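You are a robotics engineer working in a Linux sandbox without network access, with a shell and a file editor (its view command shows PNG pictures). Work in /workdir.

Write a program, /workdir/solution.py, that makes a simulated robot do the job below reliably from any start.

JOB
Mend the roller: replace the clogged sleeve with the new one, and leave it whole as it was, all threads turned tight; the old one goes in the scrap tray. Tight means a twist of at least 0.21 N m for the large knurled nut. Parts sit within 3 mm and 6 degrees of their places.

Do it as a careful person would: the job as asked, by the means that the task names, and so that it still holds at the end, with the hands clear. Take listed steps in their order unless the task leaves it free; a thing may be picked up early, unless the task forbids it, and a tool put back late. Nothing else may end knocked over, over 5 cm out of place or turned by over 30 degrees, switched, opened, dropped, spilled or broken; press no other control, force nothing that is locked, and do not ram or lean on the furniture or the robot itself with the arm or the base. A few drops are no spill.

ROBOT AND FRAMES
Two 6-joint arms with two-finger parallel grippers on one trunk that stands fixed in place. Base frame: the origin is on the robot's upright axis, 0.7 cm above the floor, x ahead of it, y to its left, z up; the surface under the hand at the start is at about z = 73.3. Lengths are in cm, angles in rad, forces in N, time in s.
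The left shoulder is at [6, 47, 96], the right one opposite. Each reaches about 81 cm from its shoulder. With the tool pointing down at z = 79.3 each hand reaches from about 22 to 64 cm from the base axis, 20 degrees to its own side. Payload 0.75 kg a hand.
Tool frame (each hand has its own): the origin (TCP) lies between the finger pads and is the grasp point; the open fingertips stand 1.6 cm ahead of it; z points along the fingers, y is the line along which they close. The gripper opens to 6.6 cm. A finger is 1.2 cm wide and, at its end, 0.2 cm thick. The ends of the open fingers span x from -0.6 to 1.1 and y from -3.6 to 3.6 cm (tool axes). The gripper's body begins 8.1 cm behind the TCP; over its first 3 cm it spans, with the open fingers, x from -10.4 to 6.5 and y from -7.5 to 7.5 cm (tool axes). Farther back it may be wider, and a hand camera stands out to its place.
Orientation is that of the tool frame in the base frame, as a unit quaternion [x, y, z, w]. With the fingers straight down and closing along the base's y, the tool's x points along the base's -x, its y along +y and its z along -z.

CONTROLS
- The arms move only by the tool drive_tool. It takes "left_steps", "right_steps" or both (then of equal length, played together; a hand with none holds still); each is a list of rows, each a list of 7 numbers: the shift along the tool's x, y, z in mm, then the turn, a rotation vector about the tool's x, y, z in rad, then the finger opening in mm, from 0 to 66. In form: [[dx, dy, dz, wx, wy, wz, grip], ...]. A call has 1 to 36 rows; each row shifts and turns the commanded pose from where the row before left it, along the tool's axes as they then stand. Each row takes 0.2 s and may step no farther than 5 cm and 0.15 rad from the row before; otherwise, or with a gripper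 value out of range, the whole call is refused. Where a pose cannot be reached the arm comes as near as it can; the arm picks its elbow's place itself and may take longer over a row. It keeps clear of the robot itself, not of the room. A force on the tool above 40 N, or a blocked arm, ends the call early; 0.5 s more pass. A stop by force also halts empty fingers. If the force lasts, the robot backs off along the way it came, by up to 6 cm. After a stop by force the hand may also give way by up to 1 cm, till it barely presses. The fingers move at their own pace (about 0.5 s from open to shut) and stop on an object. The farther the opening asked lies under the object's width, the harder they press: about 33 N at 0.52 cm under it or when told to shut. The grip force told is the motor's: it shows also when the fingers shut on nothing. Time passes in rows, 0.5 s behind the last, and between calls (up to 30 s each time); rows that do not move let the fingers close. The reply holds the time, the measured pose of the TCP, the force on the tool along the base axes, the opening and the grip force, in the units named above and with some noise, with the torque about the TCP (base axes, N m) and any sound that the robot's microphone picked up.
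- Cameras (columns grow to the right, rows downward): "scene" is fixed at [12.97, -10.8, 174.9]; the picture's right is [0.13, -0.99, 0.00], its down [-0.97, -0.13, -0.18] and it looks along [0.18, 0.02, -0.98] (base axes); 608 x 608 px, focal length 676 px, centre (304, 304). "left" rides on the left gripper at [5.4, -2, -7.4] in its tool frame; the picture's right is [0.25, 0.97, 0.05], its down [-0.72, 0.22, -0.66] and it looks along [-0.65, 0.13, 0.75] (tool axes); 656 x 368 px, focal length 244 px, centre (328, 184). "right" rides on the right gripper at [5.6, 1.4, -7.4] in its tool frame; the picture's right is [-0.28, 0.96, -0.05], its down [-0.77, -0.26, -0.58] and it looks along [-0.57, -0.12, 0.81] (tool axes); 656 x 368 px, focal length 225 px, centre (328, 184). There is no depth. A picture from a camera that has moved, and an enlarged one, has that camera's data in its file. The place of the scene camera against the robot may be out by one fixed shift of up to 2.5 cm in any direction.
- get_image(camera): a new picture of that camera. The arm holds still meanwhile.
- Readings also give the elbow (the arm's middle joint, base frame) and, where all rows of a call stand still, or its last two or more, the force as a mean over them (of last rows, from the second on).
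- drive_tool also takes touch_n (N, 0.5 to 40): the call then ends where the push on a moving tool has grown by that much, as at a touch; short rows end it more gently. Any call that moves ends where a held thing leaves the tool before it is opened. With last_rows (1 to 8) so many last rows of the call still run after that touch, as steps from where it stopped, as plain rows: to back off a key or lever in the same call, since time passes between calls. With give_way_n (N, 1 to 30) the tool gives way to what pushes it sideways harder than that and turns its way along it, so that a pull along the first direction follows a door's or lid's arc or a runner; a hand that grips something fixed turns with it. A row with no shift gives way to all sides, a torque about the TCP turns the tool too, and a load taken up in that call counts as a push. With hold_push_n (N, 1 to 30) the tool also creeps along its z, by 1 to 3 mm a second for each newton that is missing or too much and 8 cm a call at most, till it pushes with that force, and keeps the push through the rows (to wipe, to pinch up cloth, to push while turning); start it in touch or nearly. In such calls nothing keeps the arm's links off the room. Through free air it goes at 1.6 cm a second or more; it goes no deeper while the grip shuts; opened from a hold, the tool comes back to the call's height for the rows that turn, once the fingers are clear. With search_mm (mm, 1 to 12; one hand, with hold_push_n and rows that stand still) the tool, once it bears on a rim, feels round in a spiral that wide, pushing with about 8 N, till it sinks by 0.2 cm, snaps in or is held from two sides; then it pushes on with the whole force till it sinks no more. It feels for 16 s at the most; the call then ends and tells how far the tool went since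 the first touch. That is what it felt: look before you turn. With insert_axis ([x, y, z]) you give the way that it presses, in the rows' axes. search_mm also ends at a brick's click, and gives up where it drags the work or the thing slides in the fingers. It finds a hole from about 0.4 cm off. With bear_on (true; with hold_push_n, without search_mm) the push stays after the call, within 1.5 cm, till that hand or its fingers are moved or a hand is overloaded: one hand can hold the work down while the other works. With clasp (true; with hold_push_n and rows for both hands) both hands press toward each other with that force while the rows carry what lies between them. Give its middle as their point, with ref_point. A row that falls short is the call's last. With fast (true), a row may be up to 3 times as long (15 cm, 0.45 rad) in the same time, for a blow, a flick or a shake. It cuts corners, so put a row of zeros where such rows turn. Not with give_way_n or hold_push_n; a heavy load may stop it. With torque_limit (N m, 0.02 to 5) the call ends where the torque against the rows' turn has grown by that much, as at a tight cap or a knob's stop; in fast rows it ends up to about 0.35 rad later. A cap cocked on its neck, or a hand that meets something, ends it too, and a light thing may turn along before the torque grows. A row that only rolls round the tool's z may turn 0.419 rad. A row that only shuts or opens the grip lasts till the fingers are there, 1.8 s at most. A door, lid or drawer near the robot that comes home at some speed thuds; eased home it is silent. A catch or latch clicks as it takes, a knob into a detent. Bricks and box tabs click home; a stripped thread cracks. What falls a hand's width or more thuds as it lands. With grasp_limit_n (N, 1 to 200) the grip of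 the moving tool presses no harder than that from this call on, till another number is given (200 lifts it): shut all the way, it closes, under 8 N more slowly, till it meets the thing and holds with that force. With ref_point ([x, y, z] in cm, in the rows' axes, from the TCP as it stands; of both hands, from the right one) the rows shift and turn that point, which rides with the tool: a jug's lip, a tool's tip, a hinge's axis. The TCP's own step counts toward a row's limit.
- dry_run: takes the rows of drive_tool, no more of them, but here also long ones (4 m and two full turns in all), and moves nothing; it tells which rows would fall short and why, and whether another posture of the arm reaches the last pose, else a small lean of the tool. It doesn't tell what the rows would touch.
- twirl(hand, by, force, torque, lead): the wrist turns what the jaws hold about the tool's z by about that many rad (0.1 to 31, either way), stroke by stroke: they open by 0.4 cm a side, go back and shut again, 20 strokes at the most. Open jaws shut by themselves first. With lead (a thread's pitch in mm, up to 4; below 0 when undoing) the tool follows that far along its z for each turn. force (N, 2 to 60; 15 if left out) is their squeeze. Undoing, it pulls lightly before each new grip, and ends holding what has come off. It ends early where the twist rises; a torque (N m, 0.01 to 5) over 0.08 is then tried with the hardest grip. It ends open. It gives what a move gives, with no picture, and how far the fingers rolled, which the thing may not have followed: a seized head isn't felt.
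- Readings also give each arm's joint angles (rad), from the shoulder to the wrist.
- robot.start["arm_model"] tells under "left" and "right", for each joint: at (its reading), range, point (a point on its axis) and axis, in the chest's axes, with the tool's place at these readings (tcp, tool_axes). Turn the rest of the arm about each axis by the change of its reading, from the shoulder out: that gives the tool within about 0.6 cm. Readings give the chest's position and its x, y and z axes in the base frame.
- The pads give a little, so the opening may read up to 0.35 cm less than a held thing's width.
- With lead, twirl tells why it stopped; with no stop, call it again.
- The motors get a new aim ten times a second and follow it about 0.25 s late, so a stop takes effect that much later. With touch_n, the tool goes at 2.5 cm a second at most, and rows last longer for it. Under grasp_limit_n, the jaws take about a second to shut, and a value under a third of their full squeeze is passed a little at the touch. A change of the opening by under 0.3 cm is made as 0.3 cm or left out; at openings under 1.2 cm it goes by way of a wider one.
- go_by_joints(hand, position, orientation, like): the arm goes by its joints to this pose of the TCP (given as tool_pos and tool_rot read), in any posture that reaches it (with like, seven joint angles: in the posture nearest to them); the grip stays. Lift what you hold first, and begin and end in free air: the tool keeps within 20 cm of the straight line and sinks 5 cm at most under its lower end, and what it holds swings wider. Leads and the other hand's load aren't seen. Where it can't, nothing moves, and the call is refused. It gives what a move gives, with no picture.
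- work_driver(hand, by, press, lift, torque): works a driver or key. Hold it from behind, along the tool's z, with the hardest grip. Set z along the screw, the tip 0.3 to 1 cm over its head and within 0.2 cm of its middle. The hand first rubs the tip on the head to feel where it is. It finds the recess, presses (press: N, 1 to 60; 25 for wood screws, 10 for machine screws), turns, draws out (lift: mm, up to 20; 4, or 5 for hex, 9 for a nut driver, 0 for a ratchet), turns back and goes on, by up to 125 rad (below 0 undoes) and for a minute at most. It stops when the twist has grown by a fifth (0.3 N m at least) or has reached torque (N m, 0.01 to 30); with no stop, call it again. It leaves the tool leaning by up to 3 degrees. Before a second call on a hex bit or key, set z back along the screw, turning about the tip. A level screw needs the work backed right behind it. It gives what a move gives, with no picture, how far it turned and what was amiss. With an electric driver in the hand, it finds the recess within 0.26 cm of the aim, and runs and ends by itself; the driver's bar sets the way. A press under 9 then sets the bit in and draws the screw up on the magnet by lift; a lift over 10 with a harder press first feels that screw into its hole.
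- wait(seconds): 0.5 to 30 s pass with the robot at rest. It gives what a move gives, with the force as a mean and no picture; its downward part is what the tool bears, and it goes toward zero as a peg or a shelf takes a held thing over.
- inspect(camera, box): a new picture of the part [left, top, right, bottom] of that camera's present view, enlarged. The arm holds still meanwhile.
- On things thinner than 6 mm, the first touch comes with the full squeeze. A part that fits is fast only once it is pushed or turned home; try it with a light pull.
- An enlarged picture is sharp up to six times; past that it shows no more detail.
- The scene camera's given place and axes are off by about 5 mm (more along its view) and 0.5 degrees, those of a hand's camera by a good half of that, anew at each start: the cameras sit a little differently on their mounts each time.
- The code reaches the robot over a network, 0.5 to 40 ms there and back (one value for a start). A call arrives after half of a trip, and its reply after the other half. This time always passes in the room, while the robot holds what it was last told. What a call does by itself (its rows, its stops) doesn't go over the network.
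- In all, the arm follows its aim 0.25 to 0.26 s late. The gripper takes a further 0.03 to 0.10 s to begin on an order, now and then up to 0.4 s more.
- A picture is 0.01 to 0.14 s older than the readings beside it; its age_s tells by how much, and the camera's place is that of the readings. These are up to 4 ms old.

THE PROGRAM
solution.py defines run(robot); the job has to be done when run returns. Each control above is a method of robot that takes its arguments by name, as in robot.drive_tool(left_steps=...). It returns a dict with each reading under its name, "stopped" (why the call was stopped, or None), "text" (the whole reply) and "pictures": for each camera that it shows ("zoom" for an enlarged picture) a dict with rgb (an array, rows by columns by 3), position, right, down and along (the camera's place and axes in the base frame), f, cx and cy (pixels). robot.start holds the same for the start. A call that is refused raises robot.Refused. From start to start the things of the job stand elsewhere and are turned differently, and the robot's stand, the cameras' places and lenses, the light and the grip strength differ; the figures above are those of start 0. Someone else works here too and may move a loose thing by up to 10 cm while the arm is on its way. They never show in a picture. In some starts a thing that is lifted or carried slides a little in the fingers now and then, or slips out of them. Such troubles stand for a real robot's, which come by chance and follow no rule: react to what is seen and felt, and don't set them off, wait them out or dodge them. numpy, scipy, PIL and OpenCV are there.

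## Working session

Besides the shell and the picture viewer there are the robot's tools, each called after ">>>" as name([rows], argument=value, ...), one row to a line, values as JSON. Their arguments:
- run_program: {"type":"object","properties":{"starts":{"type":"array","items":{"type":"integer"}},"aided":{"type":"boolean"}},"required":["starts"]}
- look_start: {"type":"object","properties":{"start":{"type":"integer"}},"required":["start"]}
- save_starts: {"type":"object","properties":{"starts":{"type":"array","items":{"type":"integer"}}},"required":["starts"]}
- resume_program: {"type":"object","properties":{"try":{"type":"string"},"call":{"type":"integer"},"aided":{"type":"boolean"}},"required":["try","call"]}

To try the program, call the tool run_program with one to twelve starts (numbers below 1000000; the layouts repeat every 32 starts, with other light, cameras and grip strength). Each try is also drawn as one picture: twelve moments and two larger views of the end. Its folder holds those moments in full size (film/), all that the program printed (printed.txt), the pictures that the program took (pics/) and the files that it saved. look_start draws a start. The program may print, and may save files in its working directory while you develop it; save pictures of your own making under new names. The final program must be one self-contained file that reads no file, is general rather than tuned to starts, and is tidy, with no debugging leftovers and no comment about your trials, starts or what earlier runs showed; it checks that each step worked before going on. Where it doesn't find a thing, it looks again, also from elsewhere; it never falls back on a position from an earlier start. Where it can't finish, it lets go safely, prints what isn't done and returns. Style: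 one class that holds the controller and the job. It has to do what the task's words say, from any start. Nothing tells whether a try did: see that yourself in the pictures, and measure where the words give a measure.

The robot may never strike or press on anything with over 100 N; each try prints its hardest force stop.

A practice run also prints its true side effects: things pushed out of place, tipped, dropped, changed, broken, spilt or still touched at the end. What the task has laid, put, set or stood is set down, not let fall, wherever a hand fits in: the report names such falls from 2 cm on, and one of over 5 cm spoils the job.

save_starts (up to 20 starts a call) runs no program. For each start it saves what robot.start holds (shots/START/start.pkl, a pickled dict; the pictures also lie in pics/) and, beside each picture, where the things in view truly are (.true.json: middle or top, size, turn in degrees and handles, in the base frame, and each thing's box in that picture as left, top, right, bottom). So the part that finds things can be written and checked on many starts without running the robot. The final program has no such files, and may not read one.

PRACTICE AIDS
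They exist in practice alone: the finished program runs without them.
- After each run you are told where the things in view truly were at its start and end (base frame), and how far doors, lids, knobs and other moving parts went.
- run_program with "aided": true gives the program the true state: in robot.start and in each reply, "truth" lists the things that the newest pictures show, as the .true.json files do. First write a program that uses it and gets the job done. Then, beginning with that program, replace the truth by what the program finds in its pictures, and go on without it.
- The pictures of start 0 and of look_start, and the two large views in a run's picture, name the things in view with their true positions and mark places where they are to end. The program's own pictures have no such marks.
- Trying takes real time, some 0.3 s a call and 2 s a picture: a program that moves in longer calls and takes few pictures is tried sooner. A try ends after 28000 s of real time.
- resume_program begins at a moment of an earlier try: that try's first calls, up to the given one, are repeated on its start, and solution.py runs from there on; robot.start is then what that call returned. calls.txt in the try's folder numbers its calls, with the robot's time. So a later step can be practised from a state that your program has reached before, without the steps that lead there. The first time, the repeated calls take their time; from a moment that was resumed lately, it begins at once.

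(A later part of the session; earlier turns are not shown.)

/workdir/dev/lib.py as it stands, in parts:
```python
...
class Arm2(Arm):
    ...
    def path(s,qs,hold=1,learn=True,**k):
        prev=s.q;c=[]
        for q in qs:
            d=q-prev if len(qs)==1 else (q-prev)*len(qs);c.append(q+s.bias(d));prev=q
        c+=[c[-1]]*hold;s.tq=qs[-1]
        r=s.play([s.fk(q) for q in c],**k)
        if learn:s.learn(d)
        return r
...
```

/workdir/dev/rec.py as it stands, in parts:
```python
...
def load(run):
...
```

```bash
cd /workdir && cat dev/t3.py dev/troubles.py dev/ed.py; export OMP_NUM_THREADS=1 OPENBLAS_NUM_THREADS=1; python3 - <<'E'
import sys;sys.path.insert(0,'dev')
import pickle,numpy as np
for s in (3,9):
    L=pickle.load(open(f'runs/027_start{s}/log.pkl','rb'))
    if s==3:print(L[0][2]['arm_model']['left']['range'])
    last=None
    for i,(n,k,d) in enumerate(L):
        if i<840:continue
        T={t['name']:t for t in d.get('truth') or []}
        if 'large knurled nut' in T:
            t=T['large knurled nut'];f=T.get('paint roller frame',{})
            print(s,i,t['centre'],t.get('yaw',t.get('turn')),f.get('yaw',f.get('turn')),d.get('left_joint angles',[0])[-1],d.get('right_joint angles',[0])[-1])
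print(t)
E
```

```text
exec(open('dev/off.py').read())
import json
def world(i):
    m=RollerMender(types.SimpleNamespace(start=pickle.load(open(f'shots/{i}/start.pkl','rb'))));T={}
    for f in glob.glob(f'shots/{i}/pics/*.true.json'):
        J=json.load(open(f));J=J if isinstance(J,list) else next(v for v in J.values() if isinstance(v,list))
        T.update({t['name']:t for t in J})
    c=lambda n:np.array(T[n]['centre']);m.board=T['paint roller frame']['foot_top_z'][0];s=T['paint roller frame']['size'][2]/20.5;b=np.r_[c('clogged sleeve')[:2],m.board];d=c('paint roller frame')-b
    B=[make_body(n,b+UP*ROUND[n][2]*s,s) for n in ROUND if n!='new sleeve']+[make_body('plate',b,s,about(2,np.arctan2(d[1],d[0]))),make_body('new sleeve',np.r_[c('new sleeve')[:2],m.board],s)]
    if 'scrap tray' in T:B.append(make_body('tray',np.r_[c('scrap tray')[:2],m.board],1,about(2,np.radians(T['scrap tray']['yaw']))))
    m.things={x.name:x for x in B}
    for a in m.arms:a.q=m.rest_pose(a)
    return m,b,s
if __name__=='__main__':
  for i in map(int,sys.argv[1:]):
    m,b,s=world(i);tip=b[2]+20.5*s;o='%2d'%i
    for n in('cap','nut','bush','disc','old sleeve','new sleeve'):
        p=m.things[n];seat=b+UP*ROUND[n][2]*s;E=[(seat,tip+1.5-seat[2])]
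        if n=='old sleeve' and 'tray' in m.things:E.append((m.things['tray'].foot+.45*UP,4))
        if n=='new sleeve':E.append((p.foot,4))
        R=min((sum(m.stance(a,p,m.hold_of(p,l,r),*e)[0] for e in E)+l*l*(1 if 'sl' in n else 4)+r/3,a.name[0],l,r) for a in m.arms for l in np.arange(0,1.35,.1) for r in(0,np.pi))
        o+=' | %s %.1f %s %.1f %d'%(n[:4],*R);del m.things[n]
    print(o,flush=True)
import sys,re,glob,pickle,numpy as np
for d in sorted(glob.glob(f'runs/{sys.argv[1]}_start*'),key=lambda d:int(d.split('start')[1])):
    t=open(d+'/out.txt').read();s=d.split('start')[1];first=True;job=''
    for l in t.split('\n'):
        if l.strip().startswith('>'):first=True;job=l.strip().split(' #')[0]
        m=re.search(r'check_hold.*#(\d+).* d\[(.*?)\] tilt\[(.*?)\]',l)
        if m:
            dd,tt=np.array(m[2].split(),float),np.array(m[3].split(),float)
            if np.abs(dd).max()>(4 if first else 1.5) or abs(tt).max()>(5 if first else 3):print(s,job,'first' if first else '',m[1],dd,tt)
            first=False
        if ' ! ' in l and not re.search('heard: (pop|snap)$|torque grew',l):print(s,job,l.strip()[:130])
    L=pickle.load(open(d+'/log.pkl','rb'));last={}
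    for i,(n,k,r) in enumerate(L):
        for x in [x for x in r.get('truth') or [] if 'centre' in x]:
            nm=x['name'];c=np.array(x['centre'])
            if nm=='blue end disc' and x['tilt']<20:continue
            if nm in last and abs(c[2]-last[nm][1][2])<.2 and np.linalg.norm(c-last[nm][1])>1 and c[2]<82:print(s,'moved',nm,last[nm][0],i,last[nm][1],c)
            last[nm]=(i,c)
def sub(f,a,b):
    import glob
    f=glob.glob(f'/workdir/src/{f}*')[0] if '/' not in f else f
    s=open(f).read();assert s.count(a)==1,(f,a[:80],s.count(a));open(f,'w').write(s.replace(a,b))
[[-3.05433, 3.05433], [-1.81514, 1.22173], [0.0, 0.0], [0.03491, 3.10669], [-3.05433, 3.05433], [-1.8326, 2.19911], [-3.05433, 3.05433]]
3 840 [40.2, 3.8, 94.3] 89.0 -86.0 2.602 -0.105
3 841 [40.2, 3.8, 94.3] 89.0 -86.0 2.602 -0.105
3 842 [40.2, 3.8, 94.3] 89.0 -86.0 2.602 -0.105
3 843 [40.2, 3.8, 94.3] 89.0 -86.0 2.602 -0.105
3 844 [40.2, 3.8, 94.2] 152.0 -86.0 -2.587 -0.105
3 845 [40.2, 3.8, 94.2] 152.0 -86.0 -2.588 -0.105
3 846 [40.2, 3.8, 94.2] 152.0 -86.0 -2.588 -0.105
3 847 [40.2, 3.8, 94.2] 152.0 -86.0 2.592 -0.105
3 848 [40.2, 3.8, 94.2] 152.0 -86.0 2.595 -0.105
3 849 [40.2, 3.8, 94.2] 152.0 -86.0 0 0
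3 850 [40.2, 3.8, 94.2] 152.0 -86.0 2.595 -0.105
3 851 [40.2, 3.8, 94.2] 152.0 -86.0 2.595 -0.105
3 852 [40.2, 3.8, 94.2] 152.0 -86.0 2.595 -0.105
3 853 [40.2, 3.8, 94.2] 152.0 -86.0 2.595 -0.105
3 854 [40.2, 3.8, 94.2] 152.0 -86.0 2.595 -0.105
3 855 [40.2, 3.8, 94.2] 152.0 -86.0 2.595 -0.105
3 856 [40.2, 3.8, 94.2] 152.0 -86.0 2.595 -0.105
3 857 [40.2, 3.8, 94.2] 152.0 -86.0 2.595 -0.105
3 858 [40.2, 3.8, 94.2] 152.0 -86.0 2.595 -0.105
3 859 [40.2, 3.8, 94.2] 152.0 -86.0 2.595 -0.105
3 860 [40.2, 3.8, 94.2] 151.0 -86.0 2.595 -0.105
3 861 [40.2, 3.8, 94.2] 151.0 -86.0 2.595 -0.105
3 862 [40.2, 3.9, 94.2] 140.0 -86.0 2.402 -0.105
3 863 [40.2, 3.9, 94.2] 128.0 -86.0 2.183 -0.105
3 864 [40.2, 3.9, 94.2] 115.0 -86.0 1.962 -0.105
3 865 [40.2, 3.9, 94.2] 102.0 -86.0 1.744 -0.105
3 866 [40.2, 3.9, 94.2] 90.0 -86.0 1.522 -0.105
3 867 [40.2, 3.9, 94.2] 77.0 -86.0 1.306 -0.105
3 868 [40.2, 3.9, 94.2] 64.0 -86.0 1.086 -0.105
3 869 [40.2, 3.9, 94.2] 52.0 -86.0 0.864 -0.105
3 870 [40.2, 3.9, 94.2] 39.0 -86.0 0.641 -0.105
3 871 [40.2, 3.9, 94.2] 26.0 -86.0 0.422 -0.105
3 872 [40.2, 3.9, 94.2] 14.0 -86.0 0.202 -0.105
3 873 [40.2, 3.9, 94.2] 1.0 -86.0 -0.012 -0.105
3 874 [40.2, 3.9, 94.2] -11.0 -86.0 -0.237 -0.105
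3 875 [40.2, 3.9, 94.2] -24.0 -86.0 -0.456 -0.105
3 876 [40.2, 3.9, 94.1] -37.0 -86.0 -0.675 -0.105
3 877 [40.2, 3.9, 94.1] -50.0 -86.0 -0.899 -0.105
3 878 [40.2, 3.9, 94.1] -62.0 -86.0 -1.115 -0.105
3 879 [40.2, 3.9, 94.1] -75.0 -86.0 -1.337 -0.105
3 880 [40.2, 3.9, 94.1] -87.0 -86.0 -1.555 -0.105
3 881 [40.2, 3.9, 94.1] -100.0 -86.0 -1.772 -0.105
3 882 [40.2, 3.9, 94.1] -112.0 -86.0 -1.991 -0.105
3 883 [40.1, 3.9, 94.1] -125.0 -86.0 -2.213 -0.105
3 884 [40.1, 3.9, 94.1] -138.0 -86.0 -2.435 -0.105
3 885 [40.1, 3.9, 94.1] -151.0 -86.0 -2.653 -0.105
3 886 [40.1, 3.9, 94.1] -151.0 -86.0 -2.655 -0.105
3 887 [40.1, 3.9, 94.1] -151.0 -86.0 -2.649 -0.105
3 888 [40.1, 3.9, 94.1] -151.0 -86.0 2.454 -0.105
3 889 [40.1, 3.9, 94.1] -151.0 -86.0 2.597 -0.105
3 890 [40.1, 3.9, 94.1] -151.0 -86.0 2.597 -0.105
3 891 [40.1, 3.9, 94.1] -151.0 -86.0 0 0
3 892 [40.1, 3.9, 94.1] -151.0 -86.0 2.602 -0.105
3 893 [40.1, 3.9, 94.1] -151.0 -86.0 2.601 -0.105
3 894 [40.1, 3.9, 94.1] -151.0 -86.0 2.602 -0.105
3 895 [40.1, 3.9, 94.1] -151.0 -86.0 2.602 -0.105
3 896 [40.1, 3.9, 94.1] -162.0 -86.0 2.405 -0.105
3 897 [40.1, 3.9, 94.1] -174.0 -86.0 2.192 -0.105
3 898 [40.1, 3.9, 94.1] 173.0 -86.0 1.967 -0.105
3 899 [40.1, 3.9, 94.1] 160.0 -86.0 1.745 -0.105
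3 900 [40.1, 3.9, 94.1] 148.0 -86.0 1.525 -0.105
3 901 [40.1, 3.9, 94.1] 135.0 -86.0 1.309 -0.105
3 902 [40.1, 3.9, 94.1] 122.0 -86.0 1.087 -0.105
3 903 [40.1, 3.9, 94.1] 110.0 -86.0 0.871 -0.105
3 904 [40.1, 3.9, 94.1] 97.0 -86.0 0.651 -0.105
3 905 [40.1, 3.9, 94.1] 85.0 -86.0 0.428 -0.105
3 906 [40.1, 3.9, 94.1] 72.0 -86.0 0.213 -0.105
3 907 [40.1, 3.9, 94.1] 59.0 -86.0 -0.012 -0.105
3 908 [40.1, 3.9, 94.0] 47.0 -86.0 -0.229 -0.105
3 909 [40.1, 3.9, 94.0] 34.0 -86.0 -0.45 -0.105
3 910 [40.1, 3.9, 94.0] 21.0 -86.0 -0.674 -0.105
3 911 [40.1, 3.9, 94.0] 9.0 -86.0 -0.89 -0.105
3 912 [40.1, 3.9, 94.0] -4.0 -86.0 -1.108 -0.105
3 913 [40.1, 3.9, 94.0] -16.0 -86.0 -1.326 -0.105
3 914 [40.1, 3.9, 94.0] -29.0 -86.0 -1.55 -0.105
3 915 [40.1, 3.9, 94.0] -41.0 -86.0 -1.77 -0.105
3 916 [40.1, 3.9, 94.0] -54.0 -86.0 -1.993 -0.105
3 917 [40.1, 3.9, 94.0] -67.0 -86.0 -2.21 -0.105
3 918 [40.1, 3.9, 94.0] -79.0 -86.0 -2.431 -0.105
3 919 [40.1, 3.9, 94.0] -92.0 -86.0 -2.651 -0.105
3 920 [40.1, 3.9, 94.0] -92.0 -86.0 -2.649 -0.105
3 921 [40.1, 3.9, 94.0] -92.0 -86.0 -2.649 -0.105
3 922 [40.1, 3.9, 94.0] -92.0 -86.0 2.456 -0.105
3 923 [40.1, 3.9, 94.0] -92.0 -86.0 2.597 -0.105
3 924 [40.1, 3.9, 94.0] -92.0 -86.0 2.602 -0.105
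3 925 [40.1, 3.9, 94.0] -92.0 -86.0 0 0
3 926 [40.1, 3.9, 94.0] -92.0 -86.0 2.608 -0.105
3 927 [40.1, 3.9, 94.0] -92.0 -86.0 2.609 -0.105
3 928 [40.1, 3.9, 94.0] -92.0 -86.0 2.609 -0.105
3 929 [40.1, 3.9, 94.0] -104.0 -86.0 2.414 -0.105
3 930 [40.1, 3.9, 94.0] -115.0 -86.0 2.21 -0.105
3 931 [40.1, 3.9, 94.0] -124.0 -86.0 2.051 -0.105
3 932 [40.1, 3.9, 94.0] -130.0 -86.0 1.951 -0.105
3 933 [40.1, 3.9, 94.0] -130.0 -86.0 1.955 -0.105
3 934 [40.1, 3.9, 94.0] -130.0 -86.0 1.957 -0.105
3 935 [40.1, 3.9, 94.0] -130.0 -86.0 0.009 -0.105
3 936 [40.1, 3.9, 94.0] -130.0 -86.0 0.021 -0.105
3 937 [40.1, 3.9, 94.0] -130.0 -86.0 0.021 -0.105
3 938 [40.1, 3.9, 94.0] -130.0 -86.0 0.016 -0.105
3 939 [40.1, 3.9, 94.0] -130.0 -86.0 0.009 -0.105
3 940 [40.1, 3.9, 94.0] -130.0 -86.0 -0.002 -0.105
3 941 [40.1, 3.9, 94.0] -130.0 -86.0 -0.002 -0.105
3 942 [40.1, 3.9, 94.0] -130.0 -86.0 0 0
3 943 [40.1, 3.9, 94.0] -130.0 -86.0 0.005 -0.105
3 944 [40.1, 3.9, 94.0] -130.0 -86.0 0.005 -0.105
3 945 [40.1, 3.9, 94.0] -130.0 -86.0 0 0
3 946 [40.1, 3.9, 94.0] -130.0 -86.0 0.009 -0.105
3 947 [40.1, 3.9, 94.0] -130.0 -86.0 0.005 -0.105
3 948 [40.1, 3.9, 94.0] -130.0 -86.0 0.005 -0.105
3 949 [40.1, 3.9, 94.0] -130.0 -86.0 0.002 -0.105
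3 950 [40.1, 3.9, 94.0] -130.0 -86.0 0.002 -0.105
3 951 [40.1, 3.9, 94.0] -130.0 -86.0 -0.007 -0.105
3 952 [40.1, 3.9, 94.0] -130.0 -86.0 -0.002 -0.105
3 953 [40.1, 3.9, 94.0] -130.0 -86.0 -0.002 -0.105
3 954 [40.1, 3.9, 94.0] -130.0 -86.0 0.003 -0.105
3 955 [40.1, 3.9, 94.0] -130.0 -86.0 0.003 -0.105
3 956 [40.1, 3.9, 94.0] -130.0 -86.0 0 0
3 957 [40.1, 3.9, 94.0] -130.0 -86.0 0.0 -0.105
3 958 [40.1, 3.9, 94.0] -130.0 -86.0 0.002 -0.105
3 959 [40.1, 3.9, 94.0] -130.0 -86.0 0.003 -0.105
3 960 [40.1, 3.9, 94.0] -130.0 -86.0 0.003 -0.105
3 961 [40.1, 3.9, 94.0] -130.0 -86.0 0 0
3 962 [40.1, 3.9, 94.0] -130.0 -86.0 -0.01 -0.105
3 963 [40.1, 3.9, 94.0] -130.0 -86.0 -0.01 -0.105
3 964 [40.1, 3.9, 94.0] -130.0 -86.0 0 0
3 965 [40.1, 3.9, 94.0] -130.0 -86.0 -0.01 -0.105
3 966 [40.1, 3.9, 94.0] -130.0 -86.0 0 0
3 967 [40.1, 3.9, 94.0] -130.0 -86.0 -0.012 -0.105
3 968 [40.1, 3.9, 94.0] -130.0 -86.0 -0.012 -0.105
3 969 [40.1, 3.9, 94.0] -130.0 -86.0 -0.012 -0.105
3 970 [40.1, 3.9, 94.0] -130.0 -86.0 -0.012 -0.105
3 971 [40.1, 3.9, 94.0] -130.0 -86.0 -0.012 -0.105
3 972 [40.1, 3.9, 94.0] -130.0 -86.0 -0.012 -0.105
3 973 [40.1, 3.9, 94.0] -130.0 -86.0 -0.012 -0.105
3 974 [40.1, 3.9, 94.0] -130.0 -86.0 -0.012 -0.105
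3 975 [40.1, 3.9, 94.0] -130.0 -86.0 -0.012 -0.105
3 976 [40.1, 3.9, 94.0] -130.0 -86.0 -0.012 -0.105
3 977 [40.1, 3.9, 94.0] -130.0 -86.0 -0.012 -0.105
3 978 [40.1, 3.9, 94.0] -130.0 -86.0 -0.012 -0.105
3 979 [40.1, 3.9, 94.0] -130.0 -86.0 -0.012 -0.105
3 980 [40.1, 3.9, 94.0] -130.0 -86.0 -0.012 -0.105
3 981 [40.1, 3.9, 94.0] -130.0 -86.0 -0.012 -0.105
3 982 [40.1, 3.9, 94.0] -130.0 -86.0 -0.012 -0.105
3 983 [40.1, 3.9, 94.0] -130.0 -86.0 -0.012 -0.105
3 984 [40.1, 3.9, 94.0] -130.0 -86.0 -0.012 -0.105
3 985 [40.1, 3.9, 94.0] -130.0 -86.0 -0.012 -0.105
3 986 [40.1, 3.9, 94.0] -130.0 -86.0 -0.012 -0.105
3 987 [40.1, 3.9, 94.0] -130.0 -86.0 -0.014 -0.105
3 988 [40.1, 3.9, 94.0] -130.0 -86.0 -0.014 -0.105
3 989 [40.1, 3.9, 94.0] -130.0 -86.0 -0.014 -0.105
3 990 [40.1, 3.9, 94.0] -130.0 -86.0 0 0
3 991 [40.1, 3.9, 94.0] -130.0 -86.0 -0.014 -0.105
3 992 [40.1, 3.9, 94.0] -130.0 -86.0 -0.04 -0.105
3 993 [40.1, 3.9, 94.0] -130.0 -86.0 -0.073 -0.105
3 994 [40.1, 3.9, 94.0] -130.0 None -0.14 -0.105
9 840 [40.8, -9.1, 92.7] -52.0 -87.0 -0.161 2.649
9 841 [40.8, -9.1, 92.7] -52.0 -87.0 -0.161 -2.454
9 842 [40.8, -9.1, 92.7] -52.0 -87.0 -0.161 -2.594
9 843 [40.8, -9.1, 92.7] -52.0 -87.0 -0.161 -2.595
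9 844 [40.8, -9.1, 92.7] -52.0 -87.0 0 0
9 845 [40.8, -9.1, 92.7] -52.0 -87.0 -0.161 -2.595
9 846 [40.8, -9.1, 92.7] -52.0 -87.0 -0.161 -2.599
9 847 [40.8, -9.1, 92.7] -51.0 -87.0 -0.161 -2.599
9 848 [40.8, -9.1, 92.7] -51.0 -87.0 -0.161 -2.599
9 849 [40.8, -9.1, 92.7] -62.0 -87.0 -0.161 -2.412
9 850 [40.8, -9.1, 92.7] -75.0 -87.0 -0.161 -2.194
9 851 [40.8, -9.1, 92.7] -88.0 -87.0 -0.161 -1.967
9 852 [40.8, -9.1, 92.7] -100.0 -87.0 -0.161 -1.754
9 853 [40.8, -9.1, 92.7] -113.0 -87.0 -0.161 -1.532
9 854 [40.8, -9.1, 92.7] -125.0 -87.0 -0.161 -1.312
9 855 [40.8, -9.1, 92.7] -138.0 -87.0 -0.161 -1.089
9 856 [40.8, -9.1, 92.7] -151.0 -87.0 -0.161 -0.874
9 857 [40.8, -9.1, 92.7] -164.0 -87.0 -0.161 -0.648
9 858 [40.8, -9.1, 92.6] -176.0 -87.0 -0.161 -0.431
9 859 [40.8, -9.1, 92.6] 171.0 -87.0 -0.161 -0.211
9 860 [40.8, -9.1, 92.6] 158.0 -87.0 -0.161 0.012
9 861 [40.8, -9.1, 92.6] 146.0 -87.0 -0.161 0.229
9 862 [40.8, -9.1, 92.6] 133.0 -87.0 -0.161 0.449
9 863 [40.8, -9.1, 92.6] 121.0 -87.0 -0.161 0.67
9 864 [40.8, -9.1, 92.6] 108.0 -87.0 -0.161 0.883
9 865 [40.8, -9.1, 92.6] 95.0 -87.0 -0.161 1.11
9 866 [40.8, -9.1, 92.6] 83.0 -87.0 -0.161 1.328
9 867 [40.8, -9.1, 92.6] 70.0 -87.0 -0.161 1.55
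9 868 [40.8, -9.1, 92.6] 58.0 -87.0 -0.161 1.768
9 869 [40.8, -9.1, 92.6] 45.0 -87.0 -0.161 1.99
9 870 [40.8, -9.1, 92.6] 32.0 -87.0 -0.161 2.208
9 871 [40.8, -9.1, 92.6] 20.0 -87.0 -0.161 2.429
9 872 [40.8, -9.1, 92.6] 7.0 -87.0 -0.161 2.648
9 873 [40.8, -9.1, 92.6] 7.0 -87.0 -0.161 2.648
9 874 [40.8, -9.1, 92.6] 7.0 -87.0 -0.161 2.646
9 875 [40.8, -9.1, 92.6] 7.0 -87.0 -0.161 -2.452
9 876 [40.8, -9.1, 92.6] 7.0 -87.0 -0.161 -2.601
9 877 [40.8, -9.1, 92.6] 7.0 -87.0 -0.161 -2.602
9 878 [40.8, -9.1, 92.6] 7.0 -87.0 0 0
9 879 [40.8, -9.1, 92.6] 7.0 -87.0 -0.161 -2.606
9 880 [40.8, -9.1, 92.6] 7.0 -87.0 -0.161 -2.608
9 881 [40.8, -9.1, 92.6] 7.0 -87.0 -0.161 -2.608
9 882 [40.8, -9.1, 92.6] 7.0 -87.0 -0.161 -2.608
9 883 [40.8, -9.1, 92.6] 7.0 -87.0 -0.161 -2.608
9 884 [40.8, -9.1, 92.6] -4.0 -87.0 -0.161 -2.41
9 885 [40.8, -9.1, 92.6] -17.0 -87.0 -0.161 -2.196
9 886 [40.8, -9.1, 92.6] -27.0 -87.0 -0.161 -2.012
9 887 [40.8, -9.1, 92.6] -30.0 -87.0 -0.161 -1.96
9 888 [40.8, -9.1, 92.6] -30.0 -87.0 -0.161 -1.96
9 889 [40.8, -9.1, 92.6] -30.0 -87.0 -0.161 -1.96
9 890 [40.8, -9.1, 92.6] -30.0 -87.0 -0.161 -0.016
9 891 [40.8, -9.1, 92.6] -30.0 -87.0 -0.161 0.079
9 892 [40.8, -9.1, 92.6] -30.0 -87.0 -0.161 0.08
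9 893 [40.8, -9.1, 92.6] -30.0 -87.0 -0.161 0.08
9 894 [40.8, -9.1, 92.6] -30.0 -87.0 -0.161 0.075
9 895 [40.8, -9.1, 92.6] -30.0 -87.0 -0.161 0.059
9 896 [40.8, -9.1, 92.6] -30.0 -87.0 -0.161 0.058
9 897 [40.8, -9.1, 92.6] -30.0 -87.0 0 0
9 898 [40.8, -9.1, 92.6] -30.0 -87.0 -0.161 0.052
9 899 [40.8, -9.1, 92.6] -30.0 -87.0 -0.161 0.052
9 900 [40.8, -9.1, 92.6] -30.0 -87.0 0 0
9 901 [40.8, -9.1, 92.6] -30.0 -87.0 -0.161 0.058
9 902 [40.8, -9.1, 92.6] -30.0 -87.0 -0.161 0.058
9 903 [40.8, -9.1, 92.6] -30.0 -87.0 -0.161 0.058
9 904 [40.8, -9.1, 92.6] -30.0 -87.0 -0.161 0.058
9 905 [40.8, -9.1, 92.6] -30.0 -87.0 -0.161 0.058
9 906 [40.8, -9.1, 92.6] -30.0 -87.0 -0.161 0.058
9 907 [40.8, -9.1, 92.6] -30.0 -87.0 -0.161 0.058
9 908 [40.8, -9.1, 92.6] -30.0 -87.0 0 0
9 909 [40.8, -9.1, 92.6] -30.0 -87.0 -0.161 0.063
9 910 [40.8, -9.1, 92.6] -30.0 -87.0 -0.161 0.066
9 911 [40.8, -9.1, 92.6] -30.0 -87.0 -0.161 0.077
9 912 [40.8, -9.1, 92.6] -30.0 -87.0 -0.161 0.077
9 913 [40.8, -9.1, 92.6] -30.0 -87.0 0 0
9 914 [40.8, -9.1, 92.6] -30.0 -87.0 -0.161 0.084
9 915 [40.8, -9.1, 92.6] -30.0 -87.0 -0.161 0.084
9 916 [40.8, -9.1, 92.6] -30.0 -87.0 0 0
9 917 [40.8, -9.1, 92.6] -30.0 -87.0 -0.161 0.084
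9 918 [40.8, -9.1, 92.6] -30.0 -87.0 0 0
9 919 [40.8, -9.1, 92.6] -30.0 -87.0 -0.161 0.084
9 920 [40.8, -9.1, 92.6] -30.0 -87.0 -0.161 0.079
9 921 [40.8, -9.1, 92.6] -30.0 -87.0 -0.161 0.084
9 922 [40.8, -9.1, 92.6] -30.0 -87.0 -0.161 0.084
9 923 [40.8, -9.1, 92.6] -30.0 -87.0 -0.161 0.084
9 924 [40.8, -9.1, 92.6] -30.0 -87.0 -0.161 0.079
9 925 [40.8, -9.1, 92.6] -30.0 -87.0 -0.161 0.08
9 926 [40.8, -9.1, 92.6] -30.0 -87.0 -0.161 0.082
9 927 [40.8, -9.1, 92.6] -30.0 -87.0 -0.161 0.082
9 928 [40.8, -9.1, 92.6] -30.0 -87.0 -0.161 0.082
9 929 [40.8, -9.1, 92.6] -30.0 -87.0 -0.161 0.082
9 930 [40.8, -9.1, 92.6] -30.0 -87.0 -0.161 0.082
9 931 [40.8, -9.1, 92.6] -30.0 -87.0 -0.161 0.082
9 932 [40.8, -9.1, 92.6] -30.0 -87.0 -0.161 0.079
9 933 [40.8, -9.1, 92.6] -30.0 -87.0 -0.161 0.082
9 934 [40.8, -9.1, 92.6] -30.0 -87.0 -0.161 0.08
9 935 [40.8, -9.1, 92.6] -30.0 -87.0 -0.161 0.08
9 936 [40.8, -9.1, 92.6] -30.0 -87.0 -0.161 0.08
9 937 [40.8, -9.1, 92.6] -30.0 -87.0 -0.161 0.079
9 938 [40.8, -9.1, 92.6] -30.0 -87.0 -0.161 0.08
9 939 [40.8, -9.1, 92.6] -30.0 -87.0 -0.161 0.08
9 940 [40.8, -9.1, 92.6] -30.0 -87.0 -0.161 0.08
9 941 [40.8, -9.1, 92.6] -30.0 -87.0 -0.161 0.084
9 942 [40.8, -9.1, 92.6] -30.0 -87.0 -0.161 0.084
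9 943 [40.8, -9.1, 92.6] -30.0 -87.0 -0.161 0.084
9 944 [40.8, -9.1, 92.6] -30.0 -87.0 -0.161 0.084
9 945 [40.8, -9.1, 92.6] -30.0 -87.0 -0.161 0.084
9 946 [40.8, -9.1, 92.6] -30.0 -87.0 -0.161 0.084
9 947 [40.8, -9.1, 92.6] -30.0 -87.0 -0.161 0.084
9 948 [40.8, -9.1, 92.6] -30.0 -87.0 -0.161 0.084
9 949 [40.8, -9.1, 92.6] -30.0 -87.0 -0.161 0.084
9 950 [40.8, -9.1, 92.6] -30.0 -87.0 -0.161 0.084
9 951 [40.8, -9.1, 92.6] -30.0 -87.0 -0.161 0.084
9 952 [40.8, -9.1, 92.6] -30.0 -87.0 -0.161 0.084
9 953 [40.8, -9.1, 92.6] -30.0 -87.0 -0.161 0.084
9 954 [40.8, -9.1, 92.6] -30.0 -87.0 -0.161 0.084
9 955 [40.8, -9.1, 92.6] -30.0 -87.0 -0.161 0.079
9 956 [40.8, -9.1, 92.6] -30.0 -87.0 -0.161 0.084
9 957 [40.8, -9.1, 92.6] -30.0 -87.0 -0.161 0.084
9 958 [40.8, -9.1, 92.6] -30.0 -87.0 -0.161 0.082
9 959 [40.8, -9.1, 92.6] -30.0 -87.0 -0.161 0.084
9 960 [40.8, -9.1, 92.6] -30.0 -87.0 -0.161 0.084
9 961 [40.8, -9.1, 92.6] -30.0 -87.0 -0.161 0.084
9 962 [40.8, -9.1, 92.6] -30.0 -87.0 -0.161 0.084
9 963 [40.8, -9.1, 92.6] -30.0 -87.0 -0.161 0.084
9 964 [40.8, -9.1, 92.6] -30.0 -87.0 -0.161 0.084
9 965 [40.8, -9.1, 92.6] -30.0 -87.0 -0.161 0.084
9 966 [40.8, -9.1, 92.6] -30.0 -87.0 -0.161 0.084
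9 967 [40.8, -9.1, 92.6] -30.0 -87.0 -0.161 0.084
9 968 [40.8, -9.1, 92.6] -30.0 -87.0 -0.161 0.084
9 969 [40.8, -9.1, 92.6] -30.0 -87.0 -0.161 0.084
9 970 [40.8, -9.1, 92.6] -30.0 -87.0 -0.161 0.084
9 971 [40.8, -9.1, 92.6] -30.0 -87.0 -0.161 0.084
9 972 [40.8, -9.1, 92.6] -30.0 -87.0 -0.161 0.084
9 973 [40.8, -9.1, 92.6] -30.0 -87.0 -0.161 0.082
9 974 [40.8, -9.1, 92.6] -30.0 -87.0 -0.161 0.082
9 975 [40.8, -9.1, 92.6] -30.0 -87.0 -0.161 0.082
9 976 [40.8, -9.1, 92.6] -30.0 -87.0 -0.161 0.082
9 977 [40.8, -9.1, 92.6] -30.0 -87.0 -0.161 0.082
9 978 [40.8, -9.1, 92.6] -30.0 -87.0 -0.161 0.082
9 979 [40.8, -9.1, 92.6] -30.0 -87.0 -0.161 0.082
9 980 [40.8, -9.1, 92.6] -30.0 -87.0 -0.161 0.082
9 981 [40.8, -9.1, 92.6] -30.0 -87.0 -0.161 0.082
9 982 [40.8, -9.1, 92.6] -30.0 -87.0 -0.161 0.082
9 983 [40.8, -9.1, 92.6] -30.0 -87.0 -0.161 0.082
9 984 [40.8, -9.1, 92.6] -30.0 -87.0 -0.161 0.082
9 985 [40.8, -9.1, 92.6] -30.0 -87.0 -0.161 0.082
9 986 [40.8, -9.1, 92.6] -30.0 -87.0 -0.161 0.082
9 987 [40.8, -9.1, 92.6] -30.0 -87.0 -0.161 0.082
9 988 [40.8, -9.1, 92.6] -30.0 -87.0 -0.161 0.082
9 989 [40.8, -9.1, 92.6] -30.0 -87.0 -0.161 0.082
9 990 [40.8, -9.1, 92.6] -30.0 -87.0 -0.161 0.082
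9 991 [40.8, -9.1, 92.6] -30.0 -87.0 -0.161 0.082
9 992 [40.8, -9.1, 92.6] -30.0 -87.0 -0.161 0.082
9 993 [40.8, -9.1, 92.6] -30.0 -87.0 -0.161 0.082
9 994 [40.8, -9.1, 92.6] -30.0 -87.0 -0.161 0.082
9 995 [40.8, -9.1, 92.6] -30.0 -87.0 -0.161 0.082
9 996 [40.8, -9.1, 92.6] -30.0 -87.0 -0.161 0.082
9 997 [40.8, -9.1, 92.6] -30.0 -87.0 -0.161 0.082
9 998 [40.8, -9.1, 92.6] -30.0 -87.0 -0.161 0.082
9 999 [40.8, -9.1, 92.6] -30.0 -87.0 -0.161 0.082
9 1000 [40.8, -9.1, 92.6] -30.0 -87.0 -0.161 0.082
9 1001 [40.8, -9.1, 92.6] -30.0 -87.0 -0.161 0.082
9 1002 [40.8, -9.1, 92.6] -30.0 -87.0 -0.161 0.082
9 1003 [40.8, -9.1, 92.6] -30.0 -87.0 -0.161 0.082
9 1004 [40.8, -9.1, 92.6] -30.0 -87.0 -0.161 0.082
9 1005 [40.8, -9.1, 92.6] -30.0 -87.0 0 0
9 1006 [40.8, -9.1, 92.6] -30.0 -87.0 -0.161 0.072
9 1007 [40.8, -9.1, 92.6] -30.0 -87.0 -0.161 0.019
9 1008 [40.8, -9.1, 92.6] -30.0 None -0.161 -0.052
9 1009 [40.8, -9.1, 92.6] -30.0 None -0.161 -0.129
{'name': 'large knurled nut', 'centre': [40.8, -9.1, 92.6], 'size': [2.9, 2.9, 1.9], 'yaw': -30.0, 'tilt': 0, 'foot_top_z': [91.6, 93.5]}
```

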